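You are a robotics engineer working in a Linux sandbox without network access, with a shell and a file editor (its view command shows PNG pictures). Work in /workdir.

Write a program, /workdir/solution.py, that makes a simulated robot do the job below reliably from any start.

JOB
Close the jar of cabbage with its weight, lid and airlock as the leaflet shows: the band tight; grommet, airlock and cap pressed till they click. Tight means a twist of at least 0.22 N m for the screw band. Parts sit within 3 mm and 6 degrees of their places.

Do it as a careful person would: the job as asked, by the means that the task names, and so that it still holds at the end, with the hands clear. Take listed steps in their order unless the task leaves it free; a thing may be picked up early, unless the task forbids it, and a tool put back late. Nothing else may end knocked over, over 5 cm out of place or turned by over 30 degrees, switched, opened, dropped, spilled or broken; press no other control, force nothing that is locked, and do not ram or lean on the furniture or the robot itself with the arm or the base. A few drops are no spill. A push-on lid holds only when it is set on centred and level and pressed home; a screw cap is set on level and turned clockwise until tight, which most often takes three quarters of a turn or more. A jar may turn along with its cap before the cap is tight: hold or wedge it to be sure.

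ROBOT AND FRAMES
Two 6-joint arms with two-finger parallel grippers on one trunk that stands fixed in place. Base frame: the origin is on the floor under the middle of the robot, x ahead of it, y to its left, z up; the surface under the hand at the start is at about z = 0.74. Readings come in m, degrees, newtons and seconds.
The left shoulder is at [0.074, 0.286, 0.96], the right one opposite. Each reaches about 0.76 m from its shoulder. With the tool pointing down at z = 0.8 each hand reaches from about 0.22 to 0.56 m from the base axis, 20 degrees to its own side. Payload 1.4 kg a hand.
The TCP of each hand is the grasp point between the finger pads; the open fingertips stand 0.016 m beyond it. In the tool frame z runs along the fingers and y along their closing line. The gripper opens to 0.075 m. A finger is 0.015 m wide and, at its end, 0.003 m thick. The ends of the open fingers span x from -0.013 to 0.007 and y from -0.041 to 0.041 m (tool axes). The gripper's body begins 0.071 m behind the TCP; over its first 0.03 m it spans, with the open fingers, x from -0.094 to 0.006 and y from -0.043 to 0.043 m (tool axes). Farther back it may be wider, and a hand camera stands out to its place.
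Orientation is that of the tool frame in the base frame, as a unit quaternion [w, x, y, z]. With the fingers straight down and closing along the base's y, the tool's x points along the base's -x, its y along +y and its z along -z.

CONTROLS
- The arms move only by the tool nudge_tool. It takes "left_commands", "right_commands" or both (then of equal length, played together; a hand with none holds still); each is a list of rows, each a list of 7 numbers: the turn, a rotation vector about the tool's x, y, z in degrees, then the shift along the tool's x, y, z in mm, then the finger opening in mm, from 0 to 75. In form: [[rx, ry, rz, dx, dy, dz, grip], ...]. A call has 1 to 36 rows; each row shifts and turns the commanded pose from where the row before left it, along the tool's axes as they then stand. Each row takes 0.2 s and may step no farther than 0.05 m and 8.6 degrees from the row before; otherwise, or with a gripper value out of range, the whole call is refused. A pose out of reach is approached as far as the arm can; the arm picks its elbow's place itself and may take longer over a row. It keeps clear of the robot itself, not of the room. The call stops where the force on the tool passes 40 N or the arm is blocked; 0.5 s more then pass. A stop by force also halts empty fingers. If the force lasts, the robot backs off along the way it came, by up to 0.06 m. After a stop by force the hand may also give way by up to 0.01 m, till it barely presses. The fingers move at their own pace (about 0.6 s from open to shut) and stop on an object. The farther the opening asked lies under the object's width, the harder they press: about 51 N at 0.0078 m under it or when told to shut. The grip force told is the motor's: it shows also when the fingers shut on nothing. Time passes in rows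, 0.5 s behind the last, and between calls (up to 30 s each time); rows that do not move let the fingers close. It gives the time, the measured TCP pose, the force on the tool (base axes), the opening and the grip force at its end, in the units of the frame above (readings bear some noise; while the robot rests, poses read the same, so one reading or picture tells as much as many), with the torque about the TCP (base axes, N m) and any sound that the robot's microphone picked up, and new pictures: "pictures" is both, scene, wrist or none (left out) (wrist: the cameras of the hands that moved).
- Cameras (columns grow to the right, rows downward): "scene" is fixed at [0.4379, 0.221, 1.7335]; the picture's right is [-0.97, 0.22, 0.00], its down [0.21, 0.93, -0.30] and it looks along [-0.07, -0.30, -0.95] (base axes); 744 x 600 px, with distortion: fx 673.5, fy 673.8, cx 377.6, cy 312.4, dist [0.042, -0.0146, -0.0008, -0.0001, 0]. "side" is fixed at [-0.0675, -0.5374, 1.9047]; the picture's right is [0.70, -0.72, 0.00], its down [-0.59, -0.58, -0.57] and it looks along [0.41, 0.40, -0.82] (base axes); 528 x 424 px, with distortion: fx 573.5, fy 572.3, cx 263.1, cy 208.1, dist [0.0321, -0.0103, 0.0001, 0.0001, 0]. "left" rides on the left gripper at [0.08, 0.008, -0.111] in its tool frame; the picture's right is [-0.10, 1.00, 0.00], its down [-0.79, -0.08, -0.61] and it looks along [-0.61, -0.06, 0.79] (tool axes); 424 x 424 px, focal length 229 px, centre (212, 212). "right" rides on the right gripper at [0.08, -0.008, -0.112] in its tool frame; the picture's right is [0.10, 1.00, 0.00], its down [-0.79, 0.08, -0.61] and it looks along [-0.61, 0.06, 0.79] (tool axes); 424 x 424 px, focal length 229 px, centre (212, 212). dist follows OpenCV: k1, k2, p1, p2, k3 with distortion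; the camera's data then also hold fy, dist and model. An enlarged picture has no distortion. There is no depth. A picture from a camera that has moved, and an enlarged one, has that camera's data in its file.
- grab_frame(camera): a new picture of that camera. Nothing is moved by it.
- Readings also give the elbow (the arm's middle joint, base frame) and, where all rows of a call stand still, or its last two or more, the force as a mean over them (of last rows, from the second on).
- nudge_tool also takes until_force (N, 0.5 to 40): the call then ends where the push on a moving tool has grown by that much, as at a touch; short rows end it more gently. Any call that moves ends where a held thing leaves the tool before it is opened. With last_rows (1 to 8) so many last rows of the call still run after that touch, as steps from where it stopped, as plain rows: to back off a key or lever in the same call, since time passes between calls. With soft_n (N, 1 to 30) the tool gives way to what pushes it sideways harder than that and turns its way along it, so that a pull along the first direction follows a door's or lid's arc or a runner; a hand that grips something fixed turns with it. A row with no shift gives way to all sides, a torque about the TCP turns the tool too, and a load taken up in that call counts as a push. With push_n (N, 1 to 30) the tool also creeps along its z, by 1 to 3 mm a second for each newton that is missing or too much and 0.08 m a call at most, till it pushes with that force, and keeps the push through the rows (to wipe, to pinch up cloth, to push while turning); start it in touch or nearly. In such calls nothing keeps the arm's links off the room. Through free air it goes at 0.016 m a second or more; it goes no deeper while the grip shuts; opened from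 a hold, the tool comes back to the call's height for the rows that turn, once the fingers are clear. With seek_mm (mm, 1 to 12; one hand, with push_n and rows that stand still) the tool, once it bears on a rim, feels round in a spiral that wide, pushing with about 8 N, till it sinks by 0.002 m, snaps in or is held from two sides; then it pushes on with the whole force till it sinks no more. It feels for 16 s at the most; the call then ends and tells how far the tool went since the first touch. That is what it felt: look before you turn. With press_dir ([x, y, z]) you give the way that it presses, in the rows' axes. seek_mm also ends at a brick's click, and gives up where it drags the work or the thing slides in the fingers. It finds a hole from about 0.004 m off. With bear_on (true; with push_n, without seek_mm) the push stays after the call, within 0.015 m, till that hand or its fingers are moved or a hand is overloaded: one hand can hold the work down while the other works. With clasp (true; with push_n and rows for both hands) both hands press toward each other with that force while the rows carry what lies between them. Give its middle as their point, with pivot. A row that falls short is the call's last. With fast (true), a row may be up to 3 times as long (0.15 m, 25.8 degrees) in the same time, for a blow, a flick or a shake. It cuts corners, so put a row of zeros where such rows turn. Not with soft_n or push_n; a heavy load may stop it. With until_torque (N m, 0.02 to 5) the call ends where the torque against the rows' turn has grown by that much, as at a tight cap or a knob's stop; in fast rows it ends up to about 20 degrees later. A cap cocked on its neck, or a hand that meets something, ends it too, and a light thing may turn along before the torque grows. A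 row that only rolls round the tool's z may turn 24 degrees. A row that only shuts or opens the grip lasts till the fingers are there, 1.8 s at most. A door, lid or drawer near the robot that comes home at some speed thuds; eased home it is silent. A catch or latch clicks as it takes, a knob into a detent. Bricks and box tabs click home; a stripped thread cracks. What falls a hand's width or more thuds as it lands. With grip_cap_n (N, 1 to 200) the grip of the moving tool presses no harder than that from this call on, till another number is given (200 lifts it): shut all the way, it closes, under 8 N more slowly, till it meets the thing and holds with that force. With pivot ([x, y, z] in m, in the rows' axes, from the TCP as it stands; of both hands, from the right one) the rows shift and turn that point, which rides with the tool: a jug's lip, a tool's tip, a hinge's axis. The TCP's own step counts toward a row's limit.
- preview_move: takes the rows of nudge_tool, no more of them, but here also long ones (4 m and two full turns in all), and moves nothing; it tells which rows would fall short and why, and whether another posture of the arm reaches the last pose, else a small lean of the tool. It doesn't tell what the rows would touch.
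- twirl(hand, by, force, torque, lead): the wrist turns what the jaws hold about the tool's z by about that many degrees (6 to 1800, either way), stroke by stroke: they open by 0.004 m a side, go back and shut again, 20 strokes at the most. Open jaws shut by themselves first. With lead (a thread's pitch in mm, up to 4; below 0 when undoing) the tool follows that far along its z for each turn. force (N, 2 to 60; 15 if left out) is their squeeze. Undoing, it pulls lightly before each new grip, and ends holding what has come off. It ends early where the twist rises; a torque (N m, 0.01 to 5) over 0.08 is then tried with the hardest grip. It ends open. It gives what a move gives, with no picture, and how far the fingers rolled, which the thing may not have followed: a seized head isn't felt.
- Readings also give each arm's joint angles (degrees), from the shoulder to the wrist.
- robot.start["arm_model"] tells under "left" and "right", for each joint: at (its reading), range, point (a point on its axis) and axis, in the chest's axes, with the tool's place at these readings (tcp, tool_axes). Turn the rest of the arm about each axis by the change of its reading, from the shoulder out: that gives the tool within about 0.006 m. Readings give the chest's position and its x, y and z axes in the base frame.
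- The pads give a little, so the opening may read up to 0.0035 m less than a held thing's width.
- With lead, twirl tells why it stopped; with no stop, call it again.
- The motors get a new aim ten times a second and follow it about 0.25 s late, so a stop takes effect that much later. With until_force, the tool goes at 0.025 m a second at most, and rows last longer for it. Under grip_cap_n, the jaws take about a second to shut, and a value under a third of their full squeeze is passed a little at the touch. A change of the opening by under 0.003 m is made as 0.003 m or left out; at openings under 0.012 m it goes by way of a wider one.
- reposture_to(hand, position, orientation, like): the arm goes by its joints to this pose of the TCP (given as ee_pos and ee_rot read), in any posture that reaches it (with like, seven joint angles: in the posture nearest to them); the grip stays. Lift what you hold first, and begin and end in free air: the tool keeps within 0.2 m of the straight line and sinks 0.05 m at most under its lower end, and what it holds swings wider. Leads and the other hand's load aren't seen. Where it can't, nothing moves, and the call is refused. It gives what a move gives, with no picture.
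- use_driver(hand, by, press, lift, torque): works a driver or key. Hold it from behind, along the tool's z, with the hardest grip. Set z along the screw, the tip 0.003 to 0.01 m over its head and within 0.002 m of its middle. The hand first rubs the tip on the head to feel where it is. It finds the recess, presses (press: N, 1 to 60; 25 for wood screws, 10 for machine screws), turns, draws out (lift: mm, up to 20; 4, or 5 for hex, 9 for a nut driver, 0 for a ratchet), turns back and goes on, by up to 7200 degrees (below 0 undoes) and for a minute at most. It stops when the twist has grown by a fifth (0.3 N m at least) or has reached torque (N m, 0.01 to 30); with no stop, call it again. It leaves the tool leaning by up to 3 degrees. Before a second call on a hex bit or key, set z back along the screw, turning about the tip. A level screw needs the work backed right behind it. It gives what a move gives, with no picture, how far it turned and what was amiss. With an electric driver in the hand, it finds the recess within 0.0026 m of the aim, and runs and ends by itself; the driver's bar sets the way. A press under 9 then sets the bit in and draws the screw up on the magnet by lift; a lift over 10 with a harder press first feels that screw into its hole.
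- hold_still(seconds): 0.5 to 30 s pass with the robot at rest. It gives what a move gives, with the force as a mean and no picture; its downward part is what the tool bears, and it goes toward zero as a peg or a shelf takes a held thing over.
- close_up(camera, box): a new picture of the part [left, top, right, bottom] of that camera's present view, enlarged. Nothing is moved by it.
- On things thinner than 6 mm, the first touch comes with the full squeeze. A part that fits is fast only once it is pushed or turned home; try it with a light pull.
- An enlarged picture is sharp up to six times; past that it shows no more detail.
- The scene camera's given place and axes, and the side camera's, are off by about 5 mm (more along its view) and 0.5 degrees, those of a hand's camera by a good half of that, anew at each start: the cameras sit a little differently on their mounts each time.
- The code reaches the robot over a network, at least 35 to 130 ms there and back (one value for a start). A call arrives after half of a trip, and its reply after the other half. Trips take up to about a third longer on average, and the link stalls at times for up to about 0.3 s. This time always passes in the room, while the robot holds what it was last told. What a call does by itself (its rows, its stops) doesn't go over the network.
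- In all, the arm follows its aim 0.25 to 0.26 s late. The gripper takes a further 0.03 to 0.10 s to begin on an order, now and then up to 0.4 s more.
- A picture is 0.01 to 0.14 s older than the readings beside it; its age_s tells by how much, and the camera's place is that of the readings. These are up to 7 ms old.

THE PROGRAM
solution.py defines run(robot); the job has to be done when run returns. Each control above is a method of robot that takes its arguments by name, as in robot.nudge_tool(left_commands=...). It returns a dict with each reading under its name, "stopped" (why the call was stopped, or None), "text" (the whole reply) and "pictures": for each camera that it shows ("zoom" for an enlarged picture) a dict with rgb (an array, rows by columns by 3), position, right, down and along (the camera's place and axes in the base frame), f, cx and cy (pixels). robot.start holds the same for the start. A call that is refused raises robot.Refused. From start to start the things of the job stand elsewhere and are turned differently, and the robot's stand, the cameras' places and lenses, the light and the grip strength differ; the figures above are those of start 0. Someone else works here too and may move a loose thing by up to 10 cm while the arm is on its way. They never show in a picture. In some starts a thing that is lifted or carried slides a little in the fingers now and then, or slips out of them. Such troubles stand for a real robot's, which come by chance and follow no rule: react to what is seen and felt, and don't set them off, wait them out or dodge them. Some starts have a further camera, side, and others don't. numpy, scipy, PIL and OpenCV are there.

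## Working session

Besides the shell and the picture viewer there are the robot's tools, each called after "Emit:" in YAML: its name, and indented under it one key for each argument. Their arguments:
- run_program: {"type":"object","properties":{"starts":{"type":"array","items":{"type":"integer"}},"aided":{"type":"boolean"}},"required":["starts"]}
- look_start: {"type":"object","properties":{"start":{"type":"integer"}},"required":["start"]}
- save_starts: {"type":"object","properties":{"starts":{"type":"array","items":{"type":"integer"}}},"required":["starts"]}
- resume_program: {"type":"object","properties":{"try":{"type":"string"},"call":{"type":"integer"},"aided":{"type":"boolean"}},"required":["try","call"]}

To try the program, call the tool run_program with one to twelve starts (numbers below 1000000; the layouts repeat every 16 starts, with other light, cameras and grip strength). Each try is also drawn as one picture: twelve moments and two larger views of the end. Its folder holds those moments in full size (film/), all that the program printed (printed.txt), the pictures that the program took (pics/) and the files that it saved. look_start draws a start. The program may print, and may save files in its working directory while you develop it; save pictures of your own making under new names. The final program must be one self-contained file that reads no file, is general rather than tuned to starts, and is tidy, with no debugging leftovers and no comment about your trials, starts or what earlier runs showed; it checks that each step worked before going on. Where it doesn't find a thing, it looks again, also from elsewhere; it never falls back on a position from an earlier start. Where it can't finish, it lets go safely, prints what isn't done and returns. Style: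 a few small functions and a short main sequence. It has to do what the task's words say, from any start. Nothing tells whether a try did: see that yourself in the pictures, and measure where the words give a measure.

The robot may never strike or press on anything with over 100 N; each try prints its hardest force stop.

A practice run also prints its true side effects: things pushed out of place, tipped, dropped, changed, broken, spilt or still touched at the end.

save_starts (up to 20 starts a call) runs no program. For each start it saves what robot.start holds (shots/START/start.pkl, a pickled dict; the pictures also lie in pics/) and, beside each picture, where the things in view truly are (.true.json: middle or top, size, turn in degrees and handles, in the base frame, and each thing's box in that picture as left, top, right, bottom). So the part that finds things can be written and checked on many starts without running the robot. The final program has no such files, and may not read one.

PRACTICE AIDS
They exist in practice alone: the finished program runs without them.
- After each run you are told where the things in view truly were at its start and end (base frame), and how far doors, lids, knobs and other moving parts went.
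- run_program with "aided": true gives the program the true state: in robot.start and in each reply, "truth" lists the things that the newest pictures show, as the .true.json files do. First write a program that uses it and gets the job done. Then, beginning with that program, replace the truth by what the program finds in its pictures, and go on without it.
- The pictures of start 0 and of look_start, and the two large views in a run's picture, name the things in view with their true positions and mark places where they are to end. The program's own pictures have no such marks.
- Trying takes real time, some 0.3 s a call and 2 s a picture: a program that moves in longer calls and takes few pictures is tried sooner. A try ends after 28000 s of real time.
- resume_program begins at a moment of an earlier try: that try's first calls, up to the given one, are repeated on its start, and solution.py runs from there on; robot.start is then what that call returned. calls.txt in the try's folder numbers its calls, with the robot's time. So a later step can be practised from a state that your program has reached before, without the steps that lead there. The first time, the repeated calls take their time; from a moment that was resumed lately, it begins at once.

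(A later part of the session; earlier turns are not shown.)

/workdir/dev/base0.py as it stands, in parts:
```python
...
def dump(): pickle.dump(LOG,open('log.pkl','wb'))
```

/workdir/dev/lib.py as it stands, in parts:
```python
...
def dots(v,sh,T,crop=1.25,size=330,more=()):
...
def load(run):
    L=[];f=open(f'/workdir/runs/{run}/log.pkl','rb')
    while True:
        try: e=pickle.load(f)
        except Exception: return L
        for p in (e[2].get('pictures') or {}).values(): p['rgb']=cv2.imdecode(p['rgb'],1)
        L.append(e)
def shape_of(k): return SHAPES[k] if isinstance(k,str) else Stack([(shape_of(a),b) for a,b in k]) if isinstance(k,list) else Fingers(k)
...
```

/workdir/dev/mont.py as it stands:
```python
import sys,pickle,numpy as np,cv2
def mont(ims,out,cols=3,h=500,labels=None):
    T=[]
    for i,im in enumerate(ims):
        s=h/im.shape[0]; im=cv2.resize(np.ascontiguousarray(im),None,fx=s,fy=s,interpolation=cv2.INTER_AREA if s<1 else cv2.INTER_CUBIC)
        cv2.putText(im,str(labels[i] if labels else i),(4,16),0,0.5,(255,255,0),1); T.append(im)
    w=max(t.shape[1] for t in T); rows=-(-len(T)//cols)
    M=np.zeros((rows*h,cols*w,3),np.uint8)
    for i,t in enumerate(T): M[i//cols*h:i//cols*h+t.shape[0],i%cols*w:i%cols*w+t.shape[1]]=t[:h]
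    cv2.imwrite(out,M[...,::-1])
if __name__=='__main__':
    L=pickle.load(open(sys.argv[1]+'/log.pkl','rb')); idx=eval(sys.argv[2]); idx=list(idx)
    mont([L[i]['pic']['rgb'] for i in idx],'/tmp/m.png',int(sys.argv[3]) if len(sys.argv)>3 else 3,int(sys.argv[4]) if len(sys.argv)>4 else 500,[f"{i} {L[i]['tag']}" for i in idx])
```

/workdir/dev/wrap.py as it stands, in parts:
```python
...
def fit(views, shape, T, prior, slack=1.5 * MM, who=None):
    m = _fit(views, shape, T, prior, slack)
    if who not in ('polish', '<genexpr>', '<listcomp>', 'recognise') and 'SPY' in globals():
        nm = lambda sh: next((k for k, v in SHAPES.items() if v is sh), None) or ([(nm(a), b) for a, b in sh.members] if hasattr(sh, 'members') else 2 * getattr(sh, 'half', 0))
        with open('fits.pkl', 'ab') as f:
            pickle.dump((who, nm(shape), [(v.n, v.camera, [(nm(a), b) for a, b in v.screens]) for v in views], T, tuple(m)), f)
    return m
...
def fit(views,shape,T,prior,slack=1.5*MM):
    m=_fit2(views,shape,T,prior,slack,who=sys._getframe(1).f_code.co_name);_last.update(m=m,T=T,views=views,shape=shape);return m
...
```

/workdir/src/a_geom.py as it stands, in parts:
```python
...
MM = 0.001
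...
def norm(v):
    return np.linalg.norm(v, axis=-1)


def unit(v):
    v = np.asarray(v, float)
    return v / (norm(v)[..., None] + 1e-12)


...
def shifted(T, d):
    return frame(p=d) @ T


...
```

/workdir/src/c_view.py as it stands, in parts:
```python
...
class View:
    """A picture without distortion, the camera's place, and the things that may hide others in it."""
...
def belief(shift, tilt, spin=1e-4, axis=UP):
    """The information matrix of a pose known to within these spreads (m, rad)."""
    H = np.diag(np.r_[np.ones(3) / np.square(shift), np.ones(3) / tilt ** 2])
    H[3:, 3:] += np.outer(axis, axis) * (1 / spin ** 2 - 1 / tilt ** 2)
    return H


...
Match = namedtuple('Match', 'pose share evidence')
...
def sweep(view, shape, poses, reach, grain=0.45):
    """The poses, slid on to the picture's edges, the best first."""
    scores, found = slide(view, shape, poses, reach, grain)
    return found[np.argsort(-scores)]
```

```bash
cd /workdir && cat dev/wrap.py dev/mk.sh dev/sum.sh dev/ed.py dev/lib.py dev/g0.py dev/q1.py
```

```text
# ================================================================ dev wrapper
import os, pickle, contextlib, traceback, sys, time, zlib
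np.set_printoptions(precision=2, suppress=True, linewidth=200)
TN={'fermenting jar':'jar','clay weight':'weight','sealing ring':'ring','pierced lid':'lid','screw band':'band','rubber grommet':'grommet','airlock body':'body','float bell':'bell','airlock cap':'cap','lid board':'lid board','airlock board':'airlock board','airlock leaflet':'leaflet'}
class Spy:
    def __init__(s, robot):
        s._r = robot; s.start = robot.start; s.Refused = robot.Refused; s.n = 0; s.truth = {}
        s._f = open('log.pkl', 'wb'); s._put('start', {}, robot.start)
    def _put(s, name, kw, r):
        e = dict(r)
        if e.get('pictures'): e['pictures'] = {k: dict(p, rgb=cv2.imencode('.png', p['rgb'])[1]) for k, p in e['pictures'].items()}
        pickle.dump((name, kw, e), s._f); s._f.flush()
        for t in r.get('truth') or []:
            if t['name'] in TN: s.truth[TN[t['name']]] = t
    def __getattr__(s, name):
        def call(**kw):
            r = getattr(s._r, name)(**kw); s.n += 1; s._put(name, kw, r)
            if r.get('stopped') or r.get('heard'): print(f'  [{s.n}] STOPPED:' if r.get('stopped') else f'  [{s.n}]', r['stopped'] or '', r.get('heard') or '')
            return r
        return call
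_main = run
def run(robot):
    global SPY
    with open('out.txt', 'w', buffering=1) as f, contextlib.redirect_stdout(f):
        SPY = Spy(robot); t0 = time.process_time()
        try: _main(SPY)
        except BaseException: traceback.print_exc(file=f)
        print('calls', SPY.n, 'cpu', round(time.process_time() - t0))
_vi = View.__init__
def _init(s, *a, **k): _vi(s, *a, **k); s.gains = a[1] if len(a) > 1 else 1; s.n = SPY.n if 'SPY' in globals() else 0
View.__init__ = _init
_fit = fit
def fit(views, shape, T, prior, slack=1.5 * MM, who=None):
    m = _fit(views, shape, T, prior, slack)
    if who not in ('polish', '<genexpr>', '<listcomp>', 'recognise') and 'SPY' in globals():
        nm = lambda sh: next((k for k, v in SHAPES.items() if v is sh), None) or ([(nm(a), b) for a, b in sh.members] if hasattr(sh, 'members') else 2 * getattr(sh, 'half', 0))
        with open('fits.pkl', 'ab') as f:
            pickle.dump((who, nm(shape), [(v.n, v.camera, [(nm(a), b) for a, b in v.screens]) for v in views], T, tuple(m)), f)
    return m
def _fmt(T0,T): return difference(T,T0)/np.repeat([MM,RAD],3)
def _trace(name,after=None,before=None):
    f=globals().get(name)
    if f is None: return
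    def safe(h,*a,**k):
        try: h and h(*a,**k)
        except Exception as e: print('trace error',name,repr(e))
    def g(*a,**k):
        safe(before,*a,**k)
        try: r=f(*a,**k)
        except Failed: _last['failed']=name;raise
        safe(after,r,*a,**k)
        return r
    globals()[name]=g
_last={}
_fit2=fit
def fit(views,shape,T,prior,slack=1.5*MM):
    m=_fit2(views,shape,T,prior,slack,who=sys._getframe(1).f_code.co_name);_last.update(m=m,T=T,views=views,shape=shape);return m
def P_(*a): print(f'  [{SPY.n}]',*a)
def tr_(name):
    t,j=SPY.truth.get(name),SPY.truth.get('jar')
    return '' if not t or not j else f"TRUE {np.round(np.array(t['centre'])*1000-np.array(j['centre'])*[1000,1000,0]-[0,0,740+SHAPES[name].height*500])} t{t['tilt']}"
def rel_(room,name): return np.round((room[name][:3,3]-room['jar'][:3,3]*[1,1,0])/MM-[0,0,740+SHAPES[name].height*500],1),f't{angle(room[name][:3,2],UP)/RAD:.0f}'
def save_(cell,tag):
    pickle.dump(([{k:v for k,v in a.__dict__.items() if k not in('robot','other','wide','load')} for a in cell.arms+cell.cameras],dict(cell.room),SPY.start,SPY.n),open(f'state_{tag}.pkl','wb'))
def _rec(r,views,room,name,spot):
    b=r[0];riv=next((x for x in r if angle(x.pose[:3,2],b.pose[:3,2])>25*RAD),b)
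    P_('recognise',name,len(views),f'sh {b.share:.2f} ev {b.evidence:.1f} riv {riv.evidence:.1f} t{angle(b.pose[:3,2],UP)/RAD:.0f}',b.pose[:2,3])
_trace('recognise',_rec)
_trace('install',None,lambda cell,name:(print('=====',name,SPY.n,'cpu',round(time.process_time())),save_(cell,name)))
_trace('locate',lambda r,cell,name:P_('located',name,*rel_(cell.room,name),tr_(name)))
_trace('match_jar',lambda m,cam,room,*a:P_('jar',round(m.share,2),(m.pose-room.stack()[1])[:2,3]/MM,*[SPY.truth['jar'][k] for k in('centre','yaw','tilt') if 'jar' in SPY.truth]))
_trace('plan',lambda m,arms,room,name:P_('plan',m.arm.side,'lean',round(np.arctan2(-m.pick[2,0],-m.pick[2,2])/RAD),'w',m.width/MM,m.pick[:3,3]/MM,'value',round(m.value,2),None if m.place is None else (m.place[:3,3],m.place[:3,2])))
_trace('register',lambda r,arm,room,*a:P_('register',arm.side,round(_last['m'].share,2),_fmt(_last['m'].pose,room.stack()[1])[:3]))
_trace('measure',lambda m,views,room,name,*a:P_('  measure',name,[round(float(judge(v,SHAPES[name],m.pose)[0]),2) for v in views],'moved',_fmt(room[name],m.pose)[:5].round(1),'at',*rel_(Room(room,**{name:m.pose}),name),tr_(name)))
_trace('aim_at',lambda r,arm,room,name:P_('aim',name,round(_last['m'].share,2),*rel_(room,name),tr_(name)))
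_trace('take',lambda r,room,name,move:P_('took',name,'width',round(move.arm.width/MM,1),move.arm.reply[move.arm.side+'_grip_force']))
_trace('lower',lambda r,arm,T,*a:P_('lowered, left',round(r/MM,1),_fmt(T,arm.pose()).round(1)))
_trace('inspect',lambda r,cell,name,*a:P_('INSPECT',name,np.round(off_seat(cell.room,name),1),tr_(name)))
_trace('pressing_pose',lambda r,*a:P_('pressing',r[0].side,'lean',round(angle(-r[1][:3,2],UP)/RAD),'most',round(r[2])))
_trace('longest_stroke',lambda r,*a:P_('stroke',r[0].arm.side,'lean',round(np.arctan2(-r[0].pick[2,0],-r[0].pick[2,2])/RAD),round(r[1]/RAD)))
_trace('turn_stroke',lambda r,arm,start,*a:P_('turned',round(r[0]/RAD),r[1],'z',round((arm.pose()-start)[2,3]/MM,1)))
_bear=Arm.bear
def _b(s,poses,force,point,ahead=0.):
    r=_bear(s,poses,force,point,ahead)
    with open('bear.txt','a') as f: print(SPY.n,sys._getframe(1).f_code.co_name,force,r,_fmt(poses[-1],s.pose()).round(1),s.reply[s.side+'_force'],s.reply[s.side+'_ft_torque'],round(s.width/MM,1),s.reply.get('heard') or '',file=f)
    return r
Arm.bear=_b
if os.path.exists('/workdir/dev/resume.txt'):
    _path,_part=open('/workdir/dev/resume.txt').read().split()
    def survey(cell):
        A,R,start,n=pickle.load(open(f'/workdir/runs/{_path}/state_{_part}.pkl','rb'))
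        for a,d in zip(cell.arms+cell.cameras,A): a.__dict__.update(d)
        cell.room.update(R);SPY.n=n;open('first.txt','w').write(str(n))
    def warm_up(arm,room): pass
    _ci=Cell.__init__
    def _c(s,robot): robot.start=pickle.load(open(f'/workdir/runs/{_path}/state_{_part}.pkl','rb'))[2];_ci(s,robot)
    Cell.__init__=_c
    _install=install
    def install(cell,name):
        if PARTS.index(name)>=PARTS.index(_part): _install(cell,name)
#!/bin/bash
# usage: mk.sh probe.py  -> solution.py = src + probe + wrapper
cd /workdir; cat src/*.py $@ dev/wrap.py > solution.py; python3 -m py_compile solution.py
#!/bin/bash
# usage: sum.sh 032  -> one summary per run
for d in /workdir/runs/$1_start*; do echo "## $(basename $d): $(grep -v '^  \[' $d/out.txt | sed -e 's/===== \([a-z]*\) \([0-9]*\) cpu.*/[\1 \2]/' | cut -c1-160 | tr '\n' ' ')"; grep -E 'STOPPED|thud|crack' $d/out.txt | cut -c1-150 | head -8; done
def sub(f,a,b):
    f='/workdir/'+f;s=open(f).read();assert a in s,(f,a);open(f,'w').write(s.replace(a,b))
def cut(f,a,b,new):
    f='/workdir/'+f;s=open(f).read();i=s.index(a);j=s.index(b,i+1) if b else len(s);open(f,'w').write(s[:i]+new+s[j:])
import glob,pickle,sys,json,time,os
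for _f in sorted(glob.glob('/workdir/src/*.py')): exec(compile(open(_f).read(),_f,'exec'))
sys.path.insert(0,'/workdir/dev')
from mont import mont
np.set_printoptions(precision=2,suppress=True,linewidth=200)
TN={'fermenting jar':'jar','clay weight':'weight','sealing ring':'ring','pierced lid':'lid','screw band':'band','rubber grommet':'grommet','airlock body':'body','float bell':'bell','airlock cap':'cap','lid board':'lid board','airlock board':'airlock board','airlock leaflet':'leaflet'}
def truth(n):
    t={}
    for k in (n%16,n%16+16):
        for f in glob.glob(f'/workdir/shots/{k}/pics/*.true.json'):
            t.update({TN[x['name']]:x for x in json.load(open(f))['things'] if x['name'] in TN})
    return t
def overlay(v,items,crop=None,z=1,gamma=0.7):
    im=cv2.resize((255*(v.rgb/255.)**gamma).astype(np.uint8),None,fx=z,fy=z,interpolation=cv2.INTER_CUBIC)
    for sh,T in items:
        X,u,n,w,_=v.outline(sh,T)
        for p,k in zip((u+.5)*z-.5,w): cv2.circle(im,tuple(np.round(p*16).astype(int)),10,(0,255,0) if k>=1 else (255,0,255),-1,cv2.LINE_AA,4)
    if crop:
        sh,T=items[0];r=sh.size*v.scale(T[:3,3])*crop*z;c=v.pixel(T[:3,3])*z
        im=cv2.warpAffine(im,np.array([[1,0,int(r-c[0])],[0,1,int(r-c[1])]],float),(int(2*r),int(2*r)))
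    return im
def grid(v,T,R,H,k=8,gamma=.7):
    a=T[:3,2];e=unit(np.cross(a,v.eye-T[:3,3]));r,h=np.meshgrid(np.arange(-R*k,R*k)/k,np.arange((H+5)*k,-5*k,-1)/k)
    u=v.pixel(T[:3,3]+(r[...,None]*e+(h[...,None]-H/2)*a)*MM).astype(np.float32)
    im=cv2.remap((255*(v.rgb/255)**gamma).astype(np.uint8),u,None,cv2.INTER_CUBIC)
    for hh in range(0,int(H)+5,5):
        y=int((H+5-hh)*k);cv2.putText(im,str(hh),(0,y+4),0,.4,(255,255,0))
        for rr in range(-int(R//5)*5,int(R),5): cv2.circle(im,(int((R+rr)*k),y),1,(255,0,0),-1)
    return im
def sub(f,a,b):
    s=open(f).read();assert a in s,(f,a);open(f,'w').write(s.replace(a,b))
def dots(v,sh,T,crop=1.25,size=330,more=()):
    z=size/(2*crop*sh.size*v.scale(T[:3,3]));c=v.pixel(T[:3,3]);A=np.array([[z,0,size/2-c[0]*z],[0,z,size/2-c[1]*z]])
    im=cv2.warpAffine(np.clip(255*(v.rgb/255)**.8,0,255).astype(np.uint8),A,(size,size),flags=cv2.INTER_CUBIC)
    for sh,T in [(sh,T),*more]:
      X,u,n,w,_=v.outline(sh,T)
      if len(X)==0: continue
      sp=max(.13*sh.step*v.scale(T[:3,3]),1);o,s=v.crossings(u,n,int(2.5*sp)+2);m=(s*np.exp(-.5*(o/sp)**2)).max(1)
      for p,k in zip(u@A[:,:2].T+A[:,2],m): cv2.circle(im,tuple(np.round(p*16).astype(int)),20,(int(255*(1-k)),int(255*k),0),-1,cv2.LINE_AA,4)
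    return im
def load(run):
    L=[];f=open(f'/workdir/runs/{run}/log.pkl','rb')
    while True:
        try: e=pickle.load(f)
        except Exception: return L
        for p in (e[2].get('pictures') or {}).values(): p['rgb']=cv2.imdecode(p['rgb'],1)
        L.append(e)
def shape_of(k): return SHAPES[k] if isinstance(k,str) else Stack([(shape_of(a),b) for a,b in k]) if isinstance(k,list) else Fingers(k)
def fits(run):
    L=load(run);out=[];f=open(f'/workdir/runs/{run}/fits.pkl','rb');sh=shape_of
    first=int(open(f'/workdir/runs/{run}/first.txt').read()) if os.path.exists(f'/workdir/runs/{run}/first.txt') else 0
    while True:
        try: who,name,V,T,m=pickle.load(f)
        except EOFError: return out
        views=[]
        for n,C,S in V:
            v=View(L[n-first][2]['pictures']['zoom']);v.camera=C;v.screens=[(sh(a),b) for a,b in S];v.n=n;views.append(v)
        out.append((who,name,views,T,Match(*m)))
def state(path):
    A,R,start,n=pickle.load(open(path,'rb'))
    class Rb: pass
    r=Rb();r.start=start
    arms=[Arm(r,s) for s in('right','left')];arms[0].other,arms[1].other=arms[1],arms[0]
    for a,d in zip(arms,A): a.__dict__.update(d)
    return arms,Room(R)
def show(run,pick=lambda who,name,n:True,size=330,cols=4,crop=1.3):
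    ims=[];lab=[]
    for who,name,V,T,m in fits(run):
        nm=name if isinstance(name,str) else 'stack' if isinstance(name,list) else 'fingers'
        if pick(who,nm,V[0].n):
            for v in V: ims.append(dots(v,shape_of(name),m.pose,crop=crop,size=size));lab.append(f'{v.n} {who} {nm} {m.share:.2f}')
    mont(ims,'/tmp/m.png',cols,size,lab)
def dataset(n):
    run=os.path.basename(glob.glob(f'/workdir/runs/0[23][90]_start{n}')[0]);L=load(run)
    room,surveyed,tr,d,data=pickle.load(open(f'/workdir/runs/{run}/views.pkl','rb'));out={}
    for k,V in data.items():
        out[k]=[]
        for i,C,g,S in V:
            v=View(L[i][2]['pictures']['zoom'],g);v.camera=C;v.screens=[(shape_of(a),b) for a,b in S];v.n=i;out[k].append(v)
    return Room(room),out,{TN[t['name']]:t for t in L[0][2]['truth']},L
exec(open('/workdir/dev/lib.py').read())
import re
out=[];rng=np.random.default_rng(0)
for d in sorted(glob.glob('/workdir/runs/03[12]_start*')):
    run=os.path.basename(d);sh={int(m.group(1)):np.array(m.group(2).split(),float)*MM for m in re.finditer(r'\[(\d+)\] register \w+ \S+ \[(.*)\]',open(d+'/out.txt').read())}
    nom=None;seen={}
    for who,name,V,T,m in fits(run):
        if who!='register': continue
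        v=V[0]
        if v.n in sh: nom=frame(p=m.pose[:3,3]-sh[v.n])
        s=norm((m.pose-nom)[:3,3])/MM;key=(len(name),tuple((v.R[:,2]*4).round()))
        if s>5 or m.share<.5 or key not in seen and rng.random()<.5:
            seen[key]=1;out.append((run[-2:],v.n,np.uint8(np.clip(v.rgb,0,255).round()),v.camera,v.f,v.centre,[(next((k for k,x in SHAPES.items() if x is a),None) or 2*a.half,b) for a,b in v.screens],name,nom,tuple(m)))
pickle.dump(out,open('/workdir/dev/reg.pkl','wb'));print(len(out))
exec(open('/workdir/dev/lib.py').read());cv2.setNumThreads(1)
def lean_of(T): return np.arctan2(-T[2,0],-T[2,2])/RAD
for n in map(int,sys.argv[1:]):
    run=glob.glob(f'/workdir/runs/0[23][90]_start{n}')[0];arms,_=state(run+'/state_end.pkl')
    for a in arms: a.offsets*=0;a.shift*=0
    room=Room(pickle.load(open(run+'/recal.pkl','rb'))[0]);line=[];t0=time.time()
    for k in PARTS:
        s=f'{k}({angle(room[k][:3,2],UP)/RAD:.0f})'
        for i in range(3):
            try: m=plan(arms,room,k)
            except Failed as e: s+=' FAIL';break
            s+=f' {m.arm.side[0]}{lean_of(m.pick):.0f}w{m.width/MM:.0f}:{m.value:.1f}'
            if m.place is None: break
            room[k]=m.place;s+=f'->t{angle(m.place[:3,2],UP)/RAD:.0f}'
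        line.append(s);room[k]=seat_pose(room,k,SEATS[k].home)
    print(n%16,'jar',room['jar'][:2,3],' | '.join(line),f'{time.time()-t0:.0f}s',flush=True)
```

```bash
cd /workdir && cat > dev/g1.py <<'EOF'
exec(open('/workdir/dev/lib.py').read());cv2.setNumThreads(1)
C=pickle.load(open('/workdir/dev/reg.pkl','rb'))
def mk(c):
    run,n,rgb,cam,f,ctr,scr,st,nom,m=c
    v=View.__new__(View);v.rgb=np.float32(rgb);v.camera=cam;v.f=f;v.centre=ctr;v.screens=[(shape_of(a),b) for a,b in scr]
    v.extent=np.array(v.rgb.shape[1::-1]);v.tint=np.ones_like(v.rgb[...,0]);v.maps={};v.n=n
    return v,shape_of(st),nom,Match(*m)
if __name__=='__main__':
    out=[]
    part=int(sys.argv[1])
    for i,c in enumerate(C):
        if i%2!=part: continue
        v,stack,T,m0=mk(c);t0=time.time()
        cands=[]
        for reach in (0.018,0.007):
            tried=sweep(v,stack,[shifted(T,unit(T[:3,3]-v.eye)*d*reach) for d in (-0.6,-0.3,0,0.3,0.6)],reach,0.3)
            cands+=[(f'{reach}:{k}',fit([v],stack,S,belief(0.005,0.01))) for k,S in enumerate(tried)]
        cands.append(('nom',fit([v],stack,T,belief(0.005,0.01),slack=3*MM)))
        out.append((i,[(k,tuple(m)) for k,m in cands],time.time()-t0))
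    pickle.dump(out,open(f'/tmp/g1_{part}.pkl','wb'))
EOF
(python3 dev/g1.py 0 & python3 dev/g1.py 1; wait) 2>&1 | tail; sed -n 1,183p src/b_shapes.py | grep -n "class \|def " 
```

```text
3:def posed(centre, axis):
7:def tube_gap(P, radius, low, high, bore=-1.0):
14:def box_gap(P, half):
19:def strokes(corners, step):
29:class Turned:
36:    def __init__(self, profile, bulk, core=None):
57:    def gap(self, P):
60:    def contains(self, P):
65:    def edges(self, eye):
90:def hidden(X, eye, screens):
101:class Stack:
105:    def __init__(self, members):
108:    def edges(self, eye):
118:class Board:
122:    def __init__(self, width):
130:    def gap(self, P):
133:    def contains(self, P):
136:    def edges(self, eye):
143:class Leaflet:
149:    def gap(self, P):
152:    def edges(self, eye):
157:class Fingers:
161:    def __init__(self, opening):
164:    def edges(self, eye):
173:    def section(z):
177:    def contains(self, P, margin=0.7):
```

```bash
cd /workdir && cat > dev/g2.py <<'EOF'
exec(open('/workdir/dev/g1.py').read().split("if __name__")[0])
R=sorted(pickle.load(open('/tmp/g1_0.pkl','rb'))+pickle.load(open('/tmp/g1_1.pkl','rb')),key=lambda r:r[0])
print('time',np.mean([r[2] for r in R]))
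S=[]
for i,c,_ in R:
    T=C[i][8];m0=Match(*C[i][9]);ms=[(k,Match(*m)) for k,m in c]
    sh=lambda m:(m.pose-T)[:3,3]/MM
    b=max(ms,key=lambda km:km[1].evidence)
    p=max(ms,key=lambda km:km[1].evidence-0.5*(norm(sh(km[1]))/8)**2)
    S.append((norm(sh(m0)),norm(sh(p[1])),m0.share,p[1].share,p[1].evidence))
    if norm(sh(p[1])-sh(m0))>2 or norm(sh(p[1])-sh(b[1]))>2 or norm(sh(p[1]))>10 or p[1].share<.5:
        print(i,C[i][0],C[i][1],len(C[i][7]),f'dip{np.degrees(np.arcsin(unit(C[i][3][:3,3]-T[:3,3])[2])):.0f}','old',sh(m0).round(0),f'{m0.share:.2f} {m0.evidence:.1f}','| ev',b[0],sh(b[1]).round(0),f'{b[1].share:.2f} {b[1].evidence:.1f}','| pr',p[0],sh(p[1]).round(0),f'{p[1].share:.2f} {p[1].evidence:.1f}')
print(np.percentile(S,[5,25,50,75,95],axis=0))
EOF
python3 dev/g2.py
```

```text
time 1.974815822147823
1 73 90 1 dip23 old [-3. -5.  3.] 0.60 1.1 | ev 0.007:1 [-3. -4.  3.] 0.60 1.1 | pr 0.018:1 [-1. -3.  2.] 0.58 1.1
23 75 140 2 dip47 old [ 2. -2. -2.] 0.47 0.8 | ev 0.007:3 [-0.  1.  1.] 0.49 1.0 | pr 0.007:3 [-0.  1.  1.] 0.49 1.0
24 75 153 2 dip20 old [-6. -8.  3.] 0.50 1.0 | ev 0.007:0 [-6. -8.  2.] 0.50 0.9 | pr 0.018:4 [-2. -4.  1.] 0.43 0.6
49 64 82 1 dip50 old [-0.  3.  1.] 0.53 0.8 | ev 0.018:4 [-1.  4.  3.] 0.57 1.0 | pr 0.007:4 [ 1.  3. -1.] 0.55 0.9
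50 64 85 1 dip22 old [-9. -8.  3.] 0.50 0.7 | ev 0.018:1 [-8. -8.  2.] 0.53 0.9 | pr 0.018:2 [ 2.  2. -6.] 0.51 0.8
51 64 92 1 dip23 old [ 4.  3. -1.] 0.51 0.7 | ev 0.018:3 [ 1. -0.  1.] 0.55 0.8 | pr 0.018:3 [ 1. -0.  1.] 0.55 0.8
52 64 148 1 dip48 old [1. 2. 0.] 0.48 0.6 | ev 0.018:4 [0. 3. 2.] 0.58 0.9 | pr 0.018:4 [0. 3. 2.] 0.58 0.9
53 64 161 2 dip22 old [-0.  0.  0.] 0.48 0.9 | ev 0.007:2 [-0. -0.  0.] 0.48 0.9 | pr 0.007:2 [-0. -0.  0.] 0.48 0.9
65 64 759 6 dip-11 old [-9. -8. -0.] 0.54 0.7 | ev nom [-9. -7. -1.] 0.56 0.8 | pr 0.007:4 [ 2.  6. -1.] 0.39 0.3
66 64 762 6 dip-9 old [-19.  -5.   0.] 0.44 0.4 | ev 0.007:3 [-9. -1.  0.] 0.36 0.2 | pr nom [-0. -1. -0.] 0.33 0.1
73 64 969 8 dip89 old [-11.  -1.  -9.] 0.52 0.3 | ev 0.018:1 [-9. -2.  2.] 0.47 0.3 | pr nom [-8. -1.  0.] 0.38 0.2
74 64 971 8 dip86 old [-23.  -3.  -5.] 0.33 0.1 | ev 0.018:2 [-20.  -3.  -6.] 0.45 0.3 | pr nom [-2.  1. -3.] 0.13 -0.7
75 65 74 1 dip43 old [-7. -4. 11.] 0.46 0.6 | ev 0.018:0 [-5. -5. 10.] 0.48 0.7 | pr 0.007:1 [1. 0. 4.] 0.48 0.7
76 65 77 1 dip42 old [-1. -1.  2.] 0.42 0.4 | ev 0.018:2 [-3. -7.  9.] 0.49 0.7 | pr 0.007:3 [3. 1. 4.] 0.47 0.6
88 65 563 5 dip-10 old [-9.  4. -1.] 0.42 0.6 | ev 0.007:1 [-6.  0. -0.] 0.46 0.7 | pr 0.007:1 [-6.  0. -0.] 0.46 0.7
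89 65 613 5 dip-10 old [-8.  3. -0.] 0.48 0.8 | ev 0.018:2 [-17.   7.  -0.] 0.58 1.3 | pr 0.007:3 [-2.  1.  0.] 0.45 0.7
92 65 667 5 dip-9 old [-9.  3. -0.] 0.47 0.8 | ev 0.018:1 [-18.   7.  -0.] 0.55 1.1 | pr 0.007:3 [-5. -0.  0.] 0.44 0.7
107 66 130 2 dip22 old [-1.  2.  1.] 0.49 0.9 | ev 0.018:4 [-1.  4.  2.] 0.53 1.1 | pr 0.018:1 [ 1. -1.  0.] 0.50 1.0
137 67 871 8 dip86 old [ -9.  -3. -11.] 0.47 0.3 | ev 0.018:4 [-9. -5.  0.] 0.47 0.3 | pr nom [-3. -2. -2.] 0.26 -0.1
138 67 873 8 dip87 old [  1.   1. -14.] 0.46 0.3 | ev nom [-1. -2. -0.] 0.33 0.1 | pr 0.007:4 [-0. -1.  1.] 0.32 0.1
144 68 99 2 dip21 old [-5. -4.  2.] 0.49 0.9 | ev 0.007:1 [-3. -3.  1.] 0.52 1.0 | pr 0.018:3 [-2. -2.  0.] 0.51 1.0
145 68 152 2 dip23 old [ 0.  0. -0.] 0.49 0.9 | ev 0.018:4 [-6. -5.  3.] 0.50 0.9 | pr 0.007:1 [ 0.  0. -0.] 0.49 0.9
147 68 170 2 dip23 old [-0. -0.  0.] 0.48 0.8 | ev 0.018:2 [-7. -6.  3.] 0.50 0.9 | pr 0.018:0 [-0. -0.  0.] 0.48 0.8
176 70 85 1 dip40 old [-5.  1.  2.] 0.55 0.9 | ev 0.018:3 [-6.  2.  5.] 0.60 1.1 | pr 0.007:2 [-5.  1.  3.] 0.58 1.0
179 70 178 2 dip22 old [-7. -7.  3.] 0.43 0.6 | ev 0.007:3 [ 4.  6. -8.] 0.46 0.8 | pr 0.007:4 [-4. -4.  1.] 0.44 0.7
180 70 199 2 dip22 old [ 7.  6. -3.] 0.51 0.9 | ev 0.018:0 [ 6.  6. -3.] 0.50 0.9 | pr 0.018:3 [ 0. -1. -0.] 0.38 0.4
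222 72 1025 7 dip22 old [-1.  4.  3.] 0.50 1.6 | ev 0.018:3 [-1.  4.  3.] 0.49 1.6 | pr 0.018:2 [-1.  3.  3.] 0.49 1.6
224 76 70 1 dip21 old [-5. -4.  2.] 0.52 0.8 | ev 0.018:0 [-5. -4.  2.] 0.52 0.8 | pr 0.007:4 [-0.  3. -1.] 0.50 0.7
227 76 103 1 dip22 old [-0. -0.  0.] 0.49 0.6 | ev 0.007:4 [0. 0. 0.] 0.49 0.6 | pr 0.007:4 [0. 0. 0.] 0.49 0.6
228 76 111 1 dip22 old [ 0.  0. -0.] 0.49 0.6 | ev 0.007:2 [ 0.  0. -0.] 0.50 0.7 | pr 0.007:2 [ 0.  0. -0.] 0.50 0.7
229 76 135 2 dip46 old [-1.  1. -0.] 0.48 0.9 | ev 0.007:3 [ 1. -0. -2.] 0.51 1.1 | pr 0.007:3 [ 1. -0. -2.] 0.51 1.1
230 76 136 2 dip21 old [-2. -3. -0.] 0.46 0.8 | ev 0.007:2 [-2. -3. -0.] 0.46 0.7 | pr 0.007:2 [-2. -3. -0.] 0.46 0.7
232 76 181 2 dip22 old [-0. -0.  0.] 0.45 0.7 | ev 0.018:3 [-6. -4.  2.] 0.47 0.7 | pr 0.007:2 [-1. -1.  0.] 0.45 0.7
233 76 188 2 dip22 old [ 0.  0. -0.] 0.47 0.8 | ev 0.007:4 [-4. -2.  0.] 0.49 0.9 | pr 0.018:0 [ 0.  0. -0.] 0.47 0.8
234 76 191 2 dip22 old [0. 0. 0.] 0.45 0.7 | ev 0.018:1 [-4. -3.  1.] 0.50 0.9 | pr 0.018:1 [-4. -3.  1.] 0.50 0.9
235 76 194 2 dip22 old [ 0.  0. -0.] 0.45 0.7 | ev 0.018:2 [-3. -2.  0.] 0.48 0.8 | pr 0.018:2 [-3. -2.  0.] 0.48 0.8
236 76 197 2 dip22 old [-0. -0.  0.] 0.44 0.6 | ev 0.018:2 [-5. -3.  1.] 0.47 0.8 | pr 0.007:3 [-1. -0.  0.] 0.45 0.7
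237 76 200 2 dip22 old [-1. -0.  0.] 0.44 0.6 | ev 0.018:3 [-6. -4.  1.] 0.48 0.8 | pr 0.007:3 [-0. -0.  0.] 0.44 0.6
241 76 234 3 dip21 old [-2. -3.  1.] 0.54 1.5 | ev 0.018:3 [-3. -5.  2.] 0.56 1.6 | pr 0.018:4 [-0. -1.  0.] 0.53 1.5
245 76 336 4 dip18 old [ 0.  0. -0.] 0.49 1.0 | ev 0.018:0 [ 0.  1. -0.] 0.49 1.0 | pr 0.018:4 [-0.  0.  0.] 0.49 1.0
259 77 77 1 dip29 old [-5. -3.  1.] 0.53 0.8 | ev 0.018:1 [-9. -5.  2.] 0.63 1.2 | pr 0.007:0 [-5. -3.  1.] 0.53 0.8
261 77 83 1 dip31 old [2. 1. 0.] 0.47 0.6 | ev 0.007:0 [-1. -1.  2.] 0.60 1.0 | pr 0.007:1 [-1. -1.  2.] 0.60 1.0
262 77 167 2 dip20 old [-0.  0.  0.] 0.48 0.8 | ev 0.007:2 [-0.  0.  0.] 0.48 0.8 | pr 0.007:2 [-0.  0.  0.] 0.48 0.8
268 78 82 1 dip26 old [-5.  3.  4.] 0.49 0.7 | ev 0.018:2 [-7.  4.  8.] 0.56 0.9 | pr 0.018:0 [ 1. -0.  1.] 0.47 0.6
269 78 84 1 dip24 old [-5.  7.  2.] 0.47 0.6 | ev 0.018:0 [-3.  6.  4.] 0.45 0.5 | pr 0.007:4 [ 6.  1. -1.] 0.45 0.5
271 78 99 1 dip22 old [ -2. -12.  -5.] 0.42 0.4 | ev 0.007:0 [ 1. -9. -1.] 0.47 0.6 | pr 0.007:0 [ 1. -9. -1.] 0.47 0.6
274 78 203 2 dip22 old [-1.  2.  0.] 0.53 1.1 | ev 0.018:4 [-2.  5.  1.] 0.57 1.3 | pr 0.007:0 [-1.  2.  0.] 0.53 1.1
[[0.22 0.23 0.47 0.45 0.66]
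 [0.76 0.82 0.56 0.57 1.18]
 [1.83 1.81 0.65 0.65 1.93]
 [3.67 3.39 0.73 0.73 2.67]
 [9.49 6.36 0.81 0.8  3.23]]
```

```bash
cd /workdir && cat > dev/g3.py <<'EOF'
exec(open('/workdir/dev/g1.py').read().split("if __name__")[0])
R={r[0]:r for r in pickle.load(open('/tmp/g1_0.pkl','rb'))+pickle.load(open('/tmp/g1_1.pkl','rb'))}
ims=[];lab=[]
for i in map(int,sys.argv[1:]):
    v,st,T,m0=mk(C[i]);b=max((Match(*m) for k,m in R[i][1]),key=lambda m:m.evidence)
    ims.append(dots(v,st,b.pose,crop=1.2*0.06/st.size,size=380));lab.append(f'{i} {C[i][0]} {C[i][1]} {b.share:.2f}')
mont(ims,'/tmp/m.png',4,380,lab)
EOF
python3 dev/g3.py 65 66 89 92 50 179 271 259
```

```text
(no output)
```

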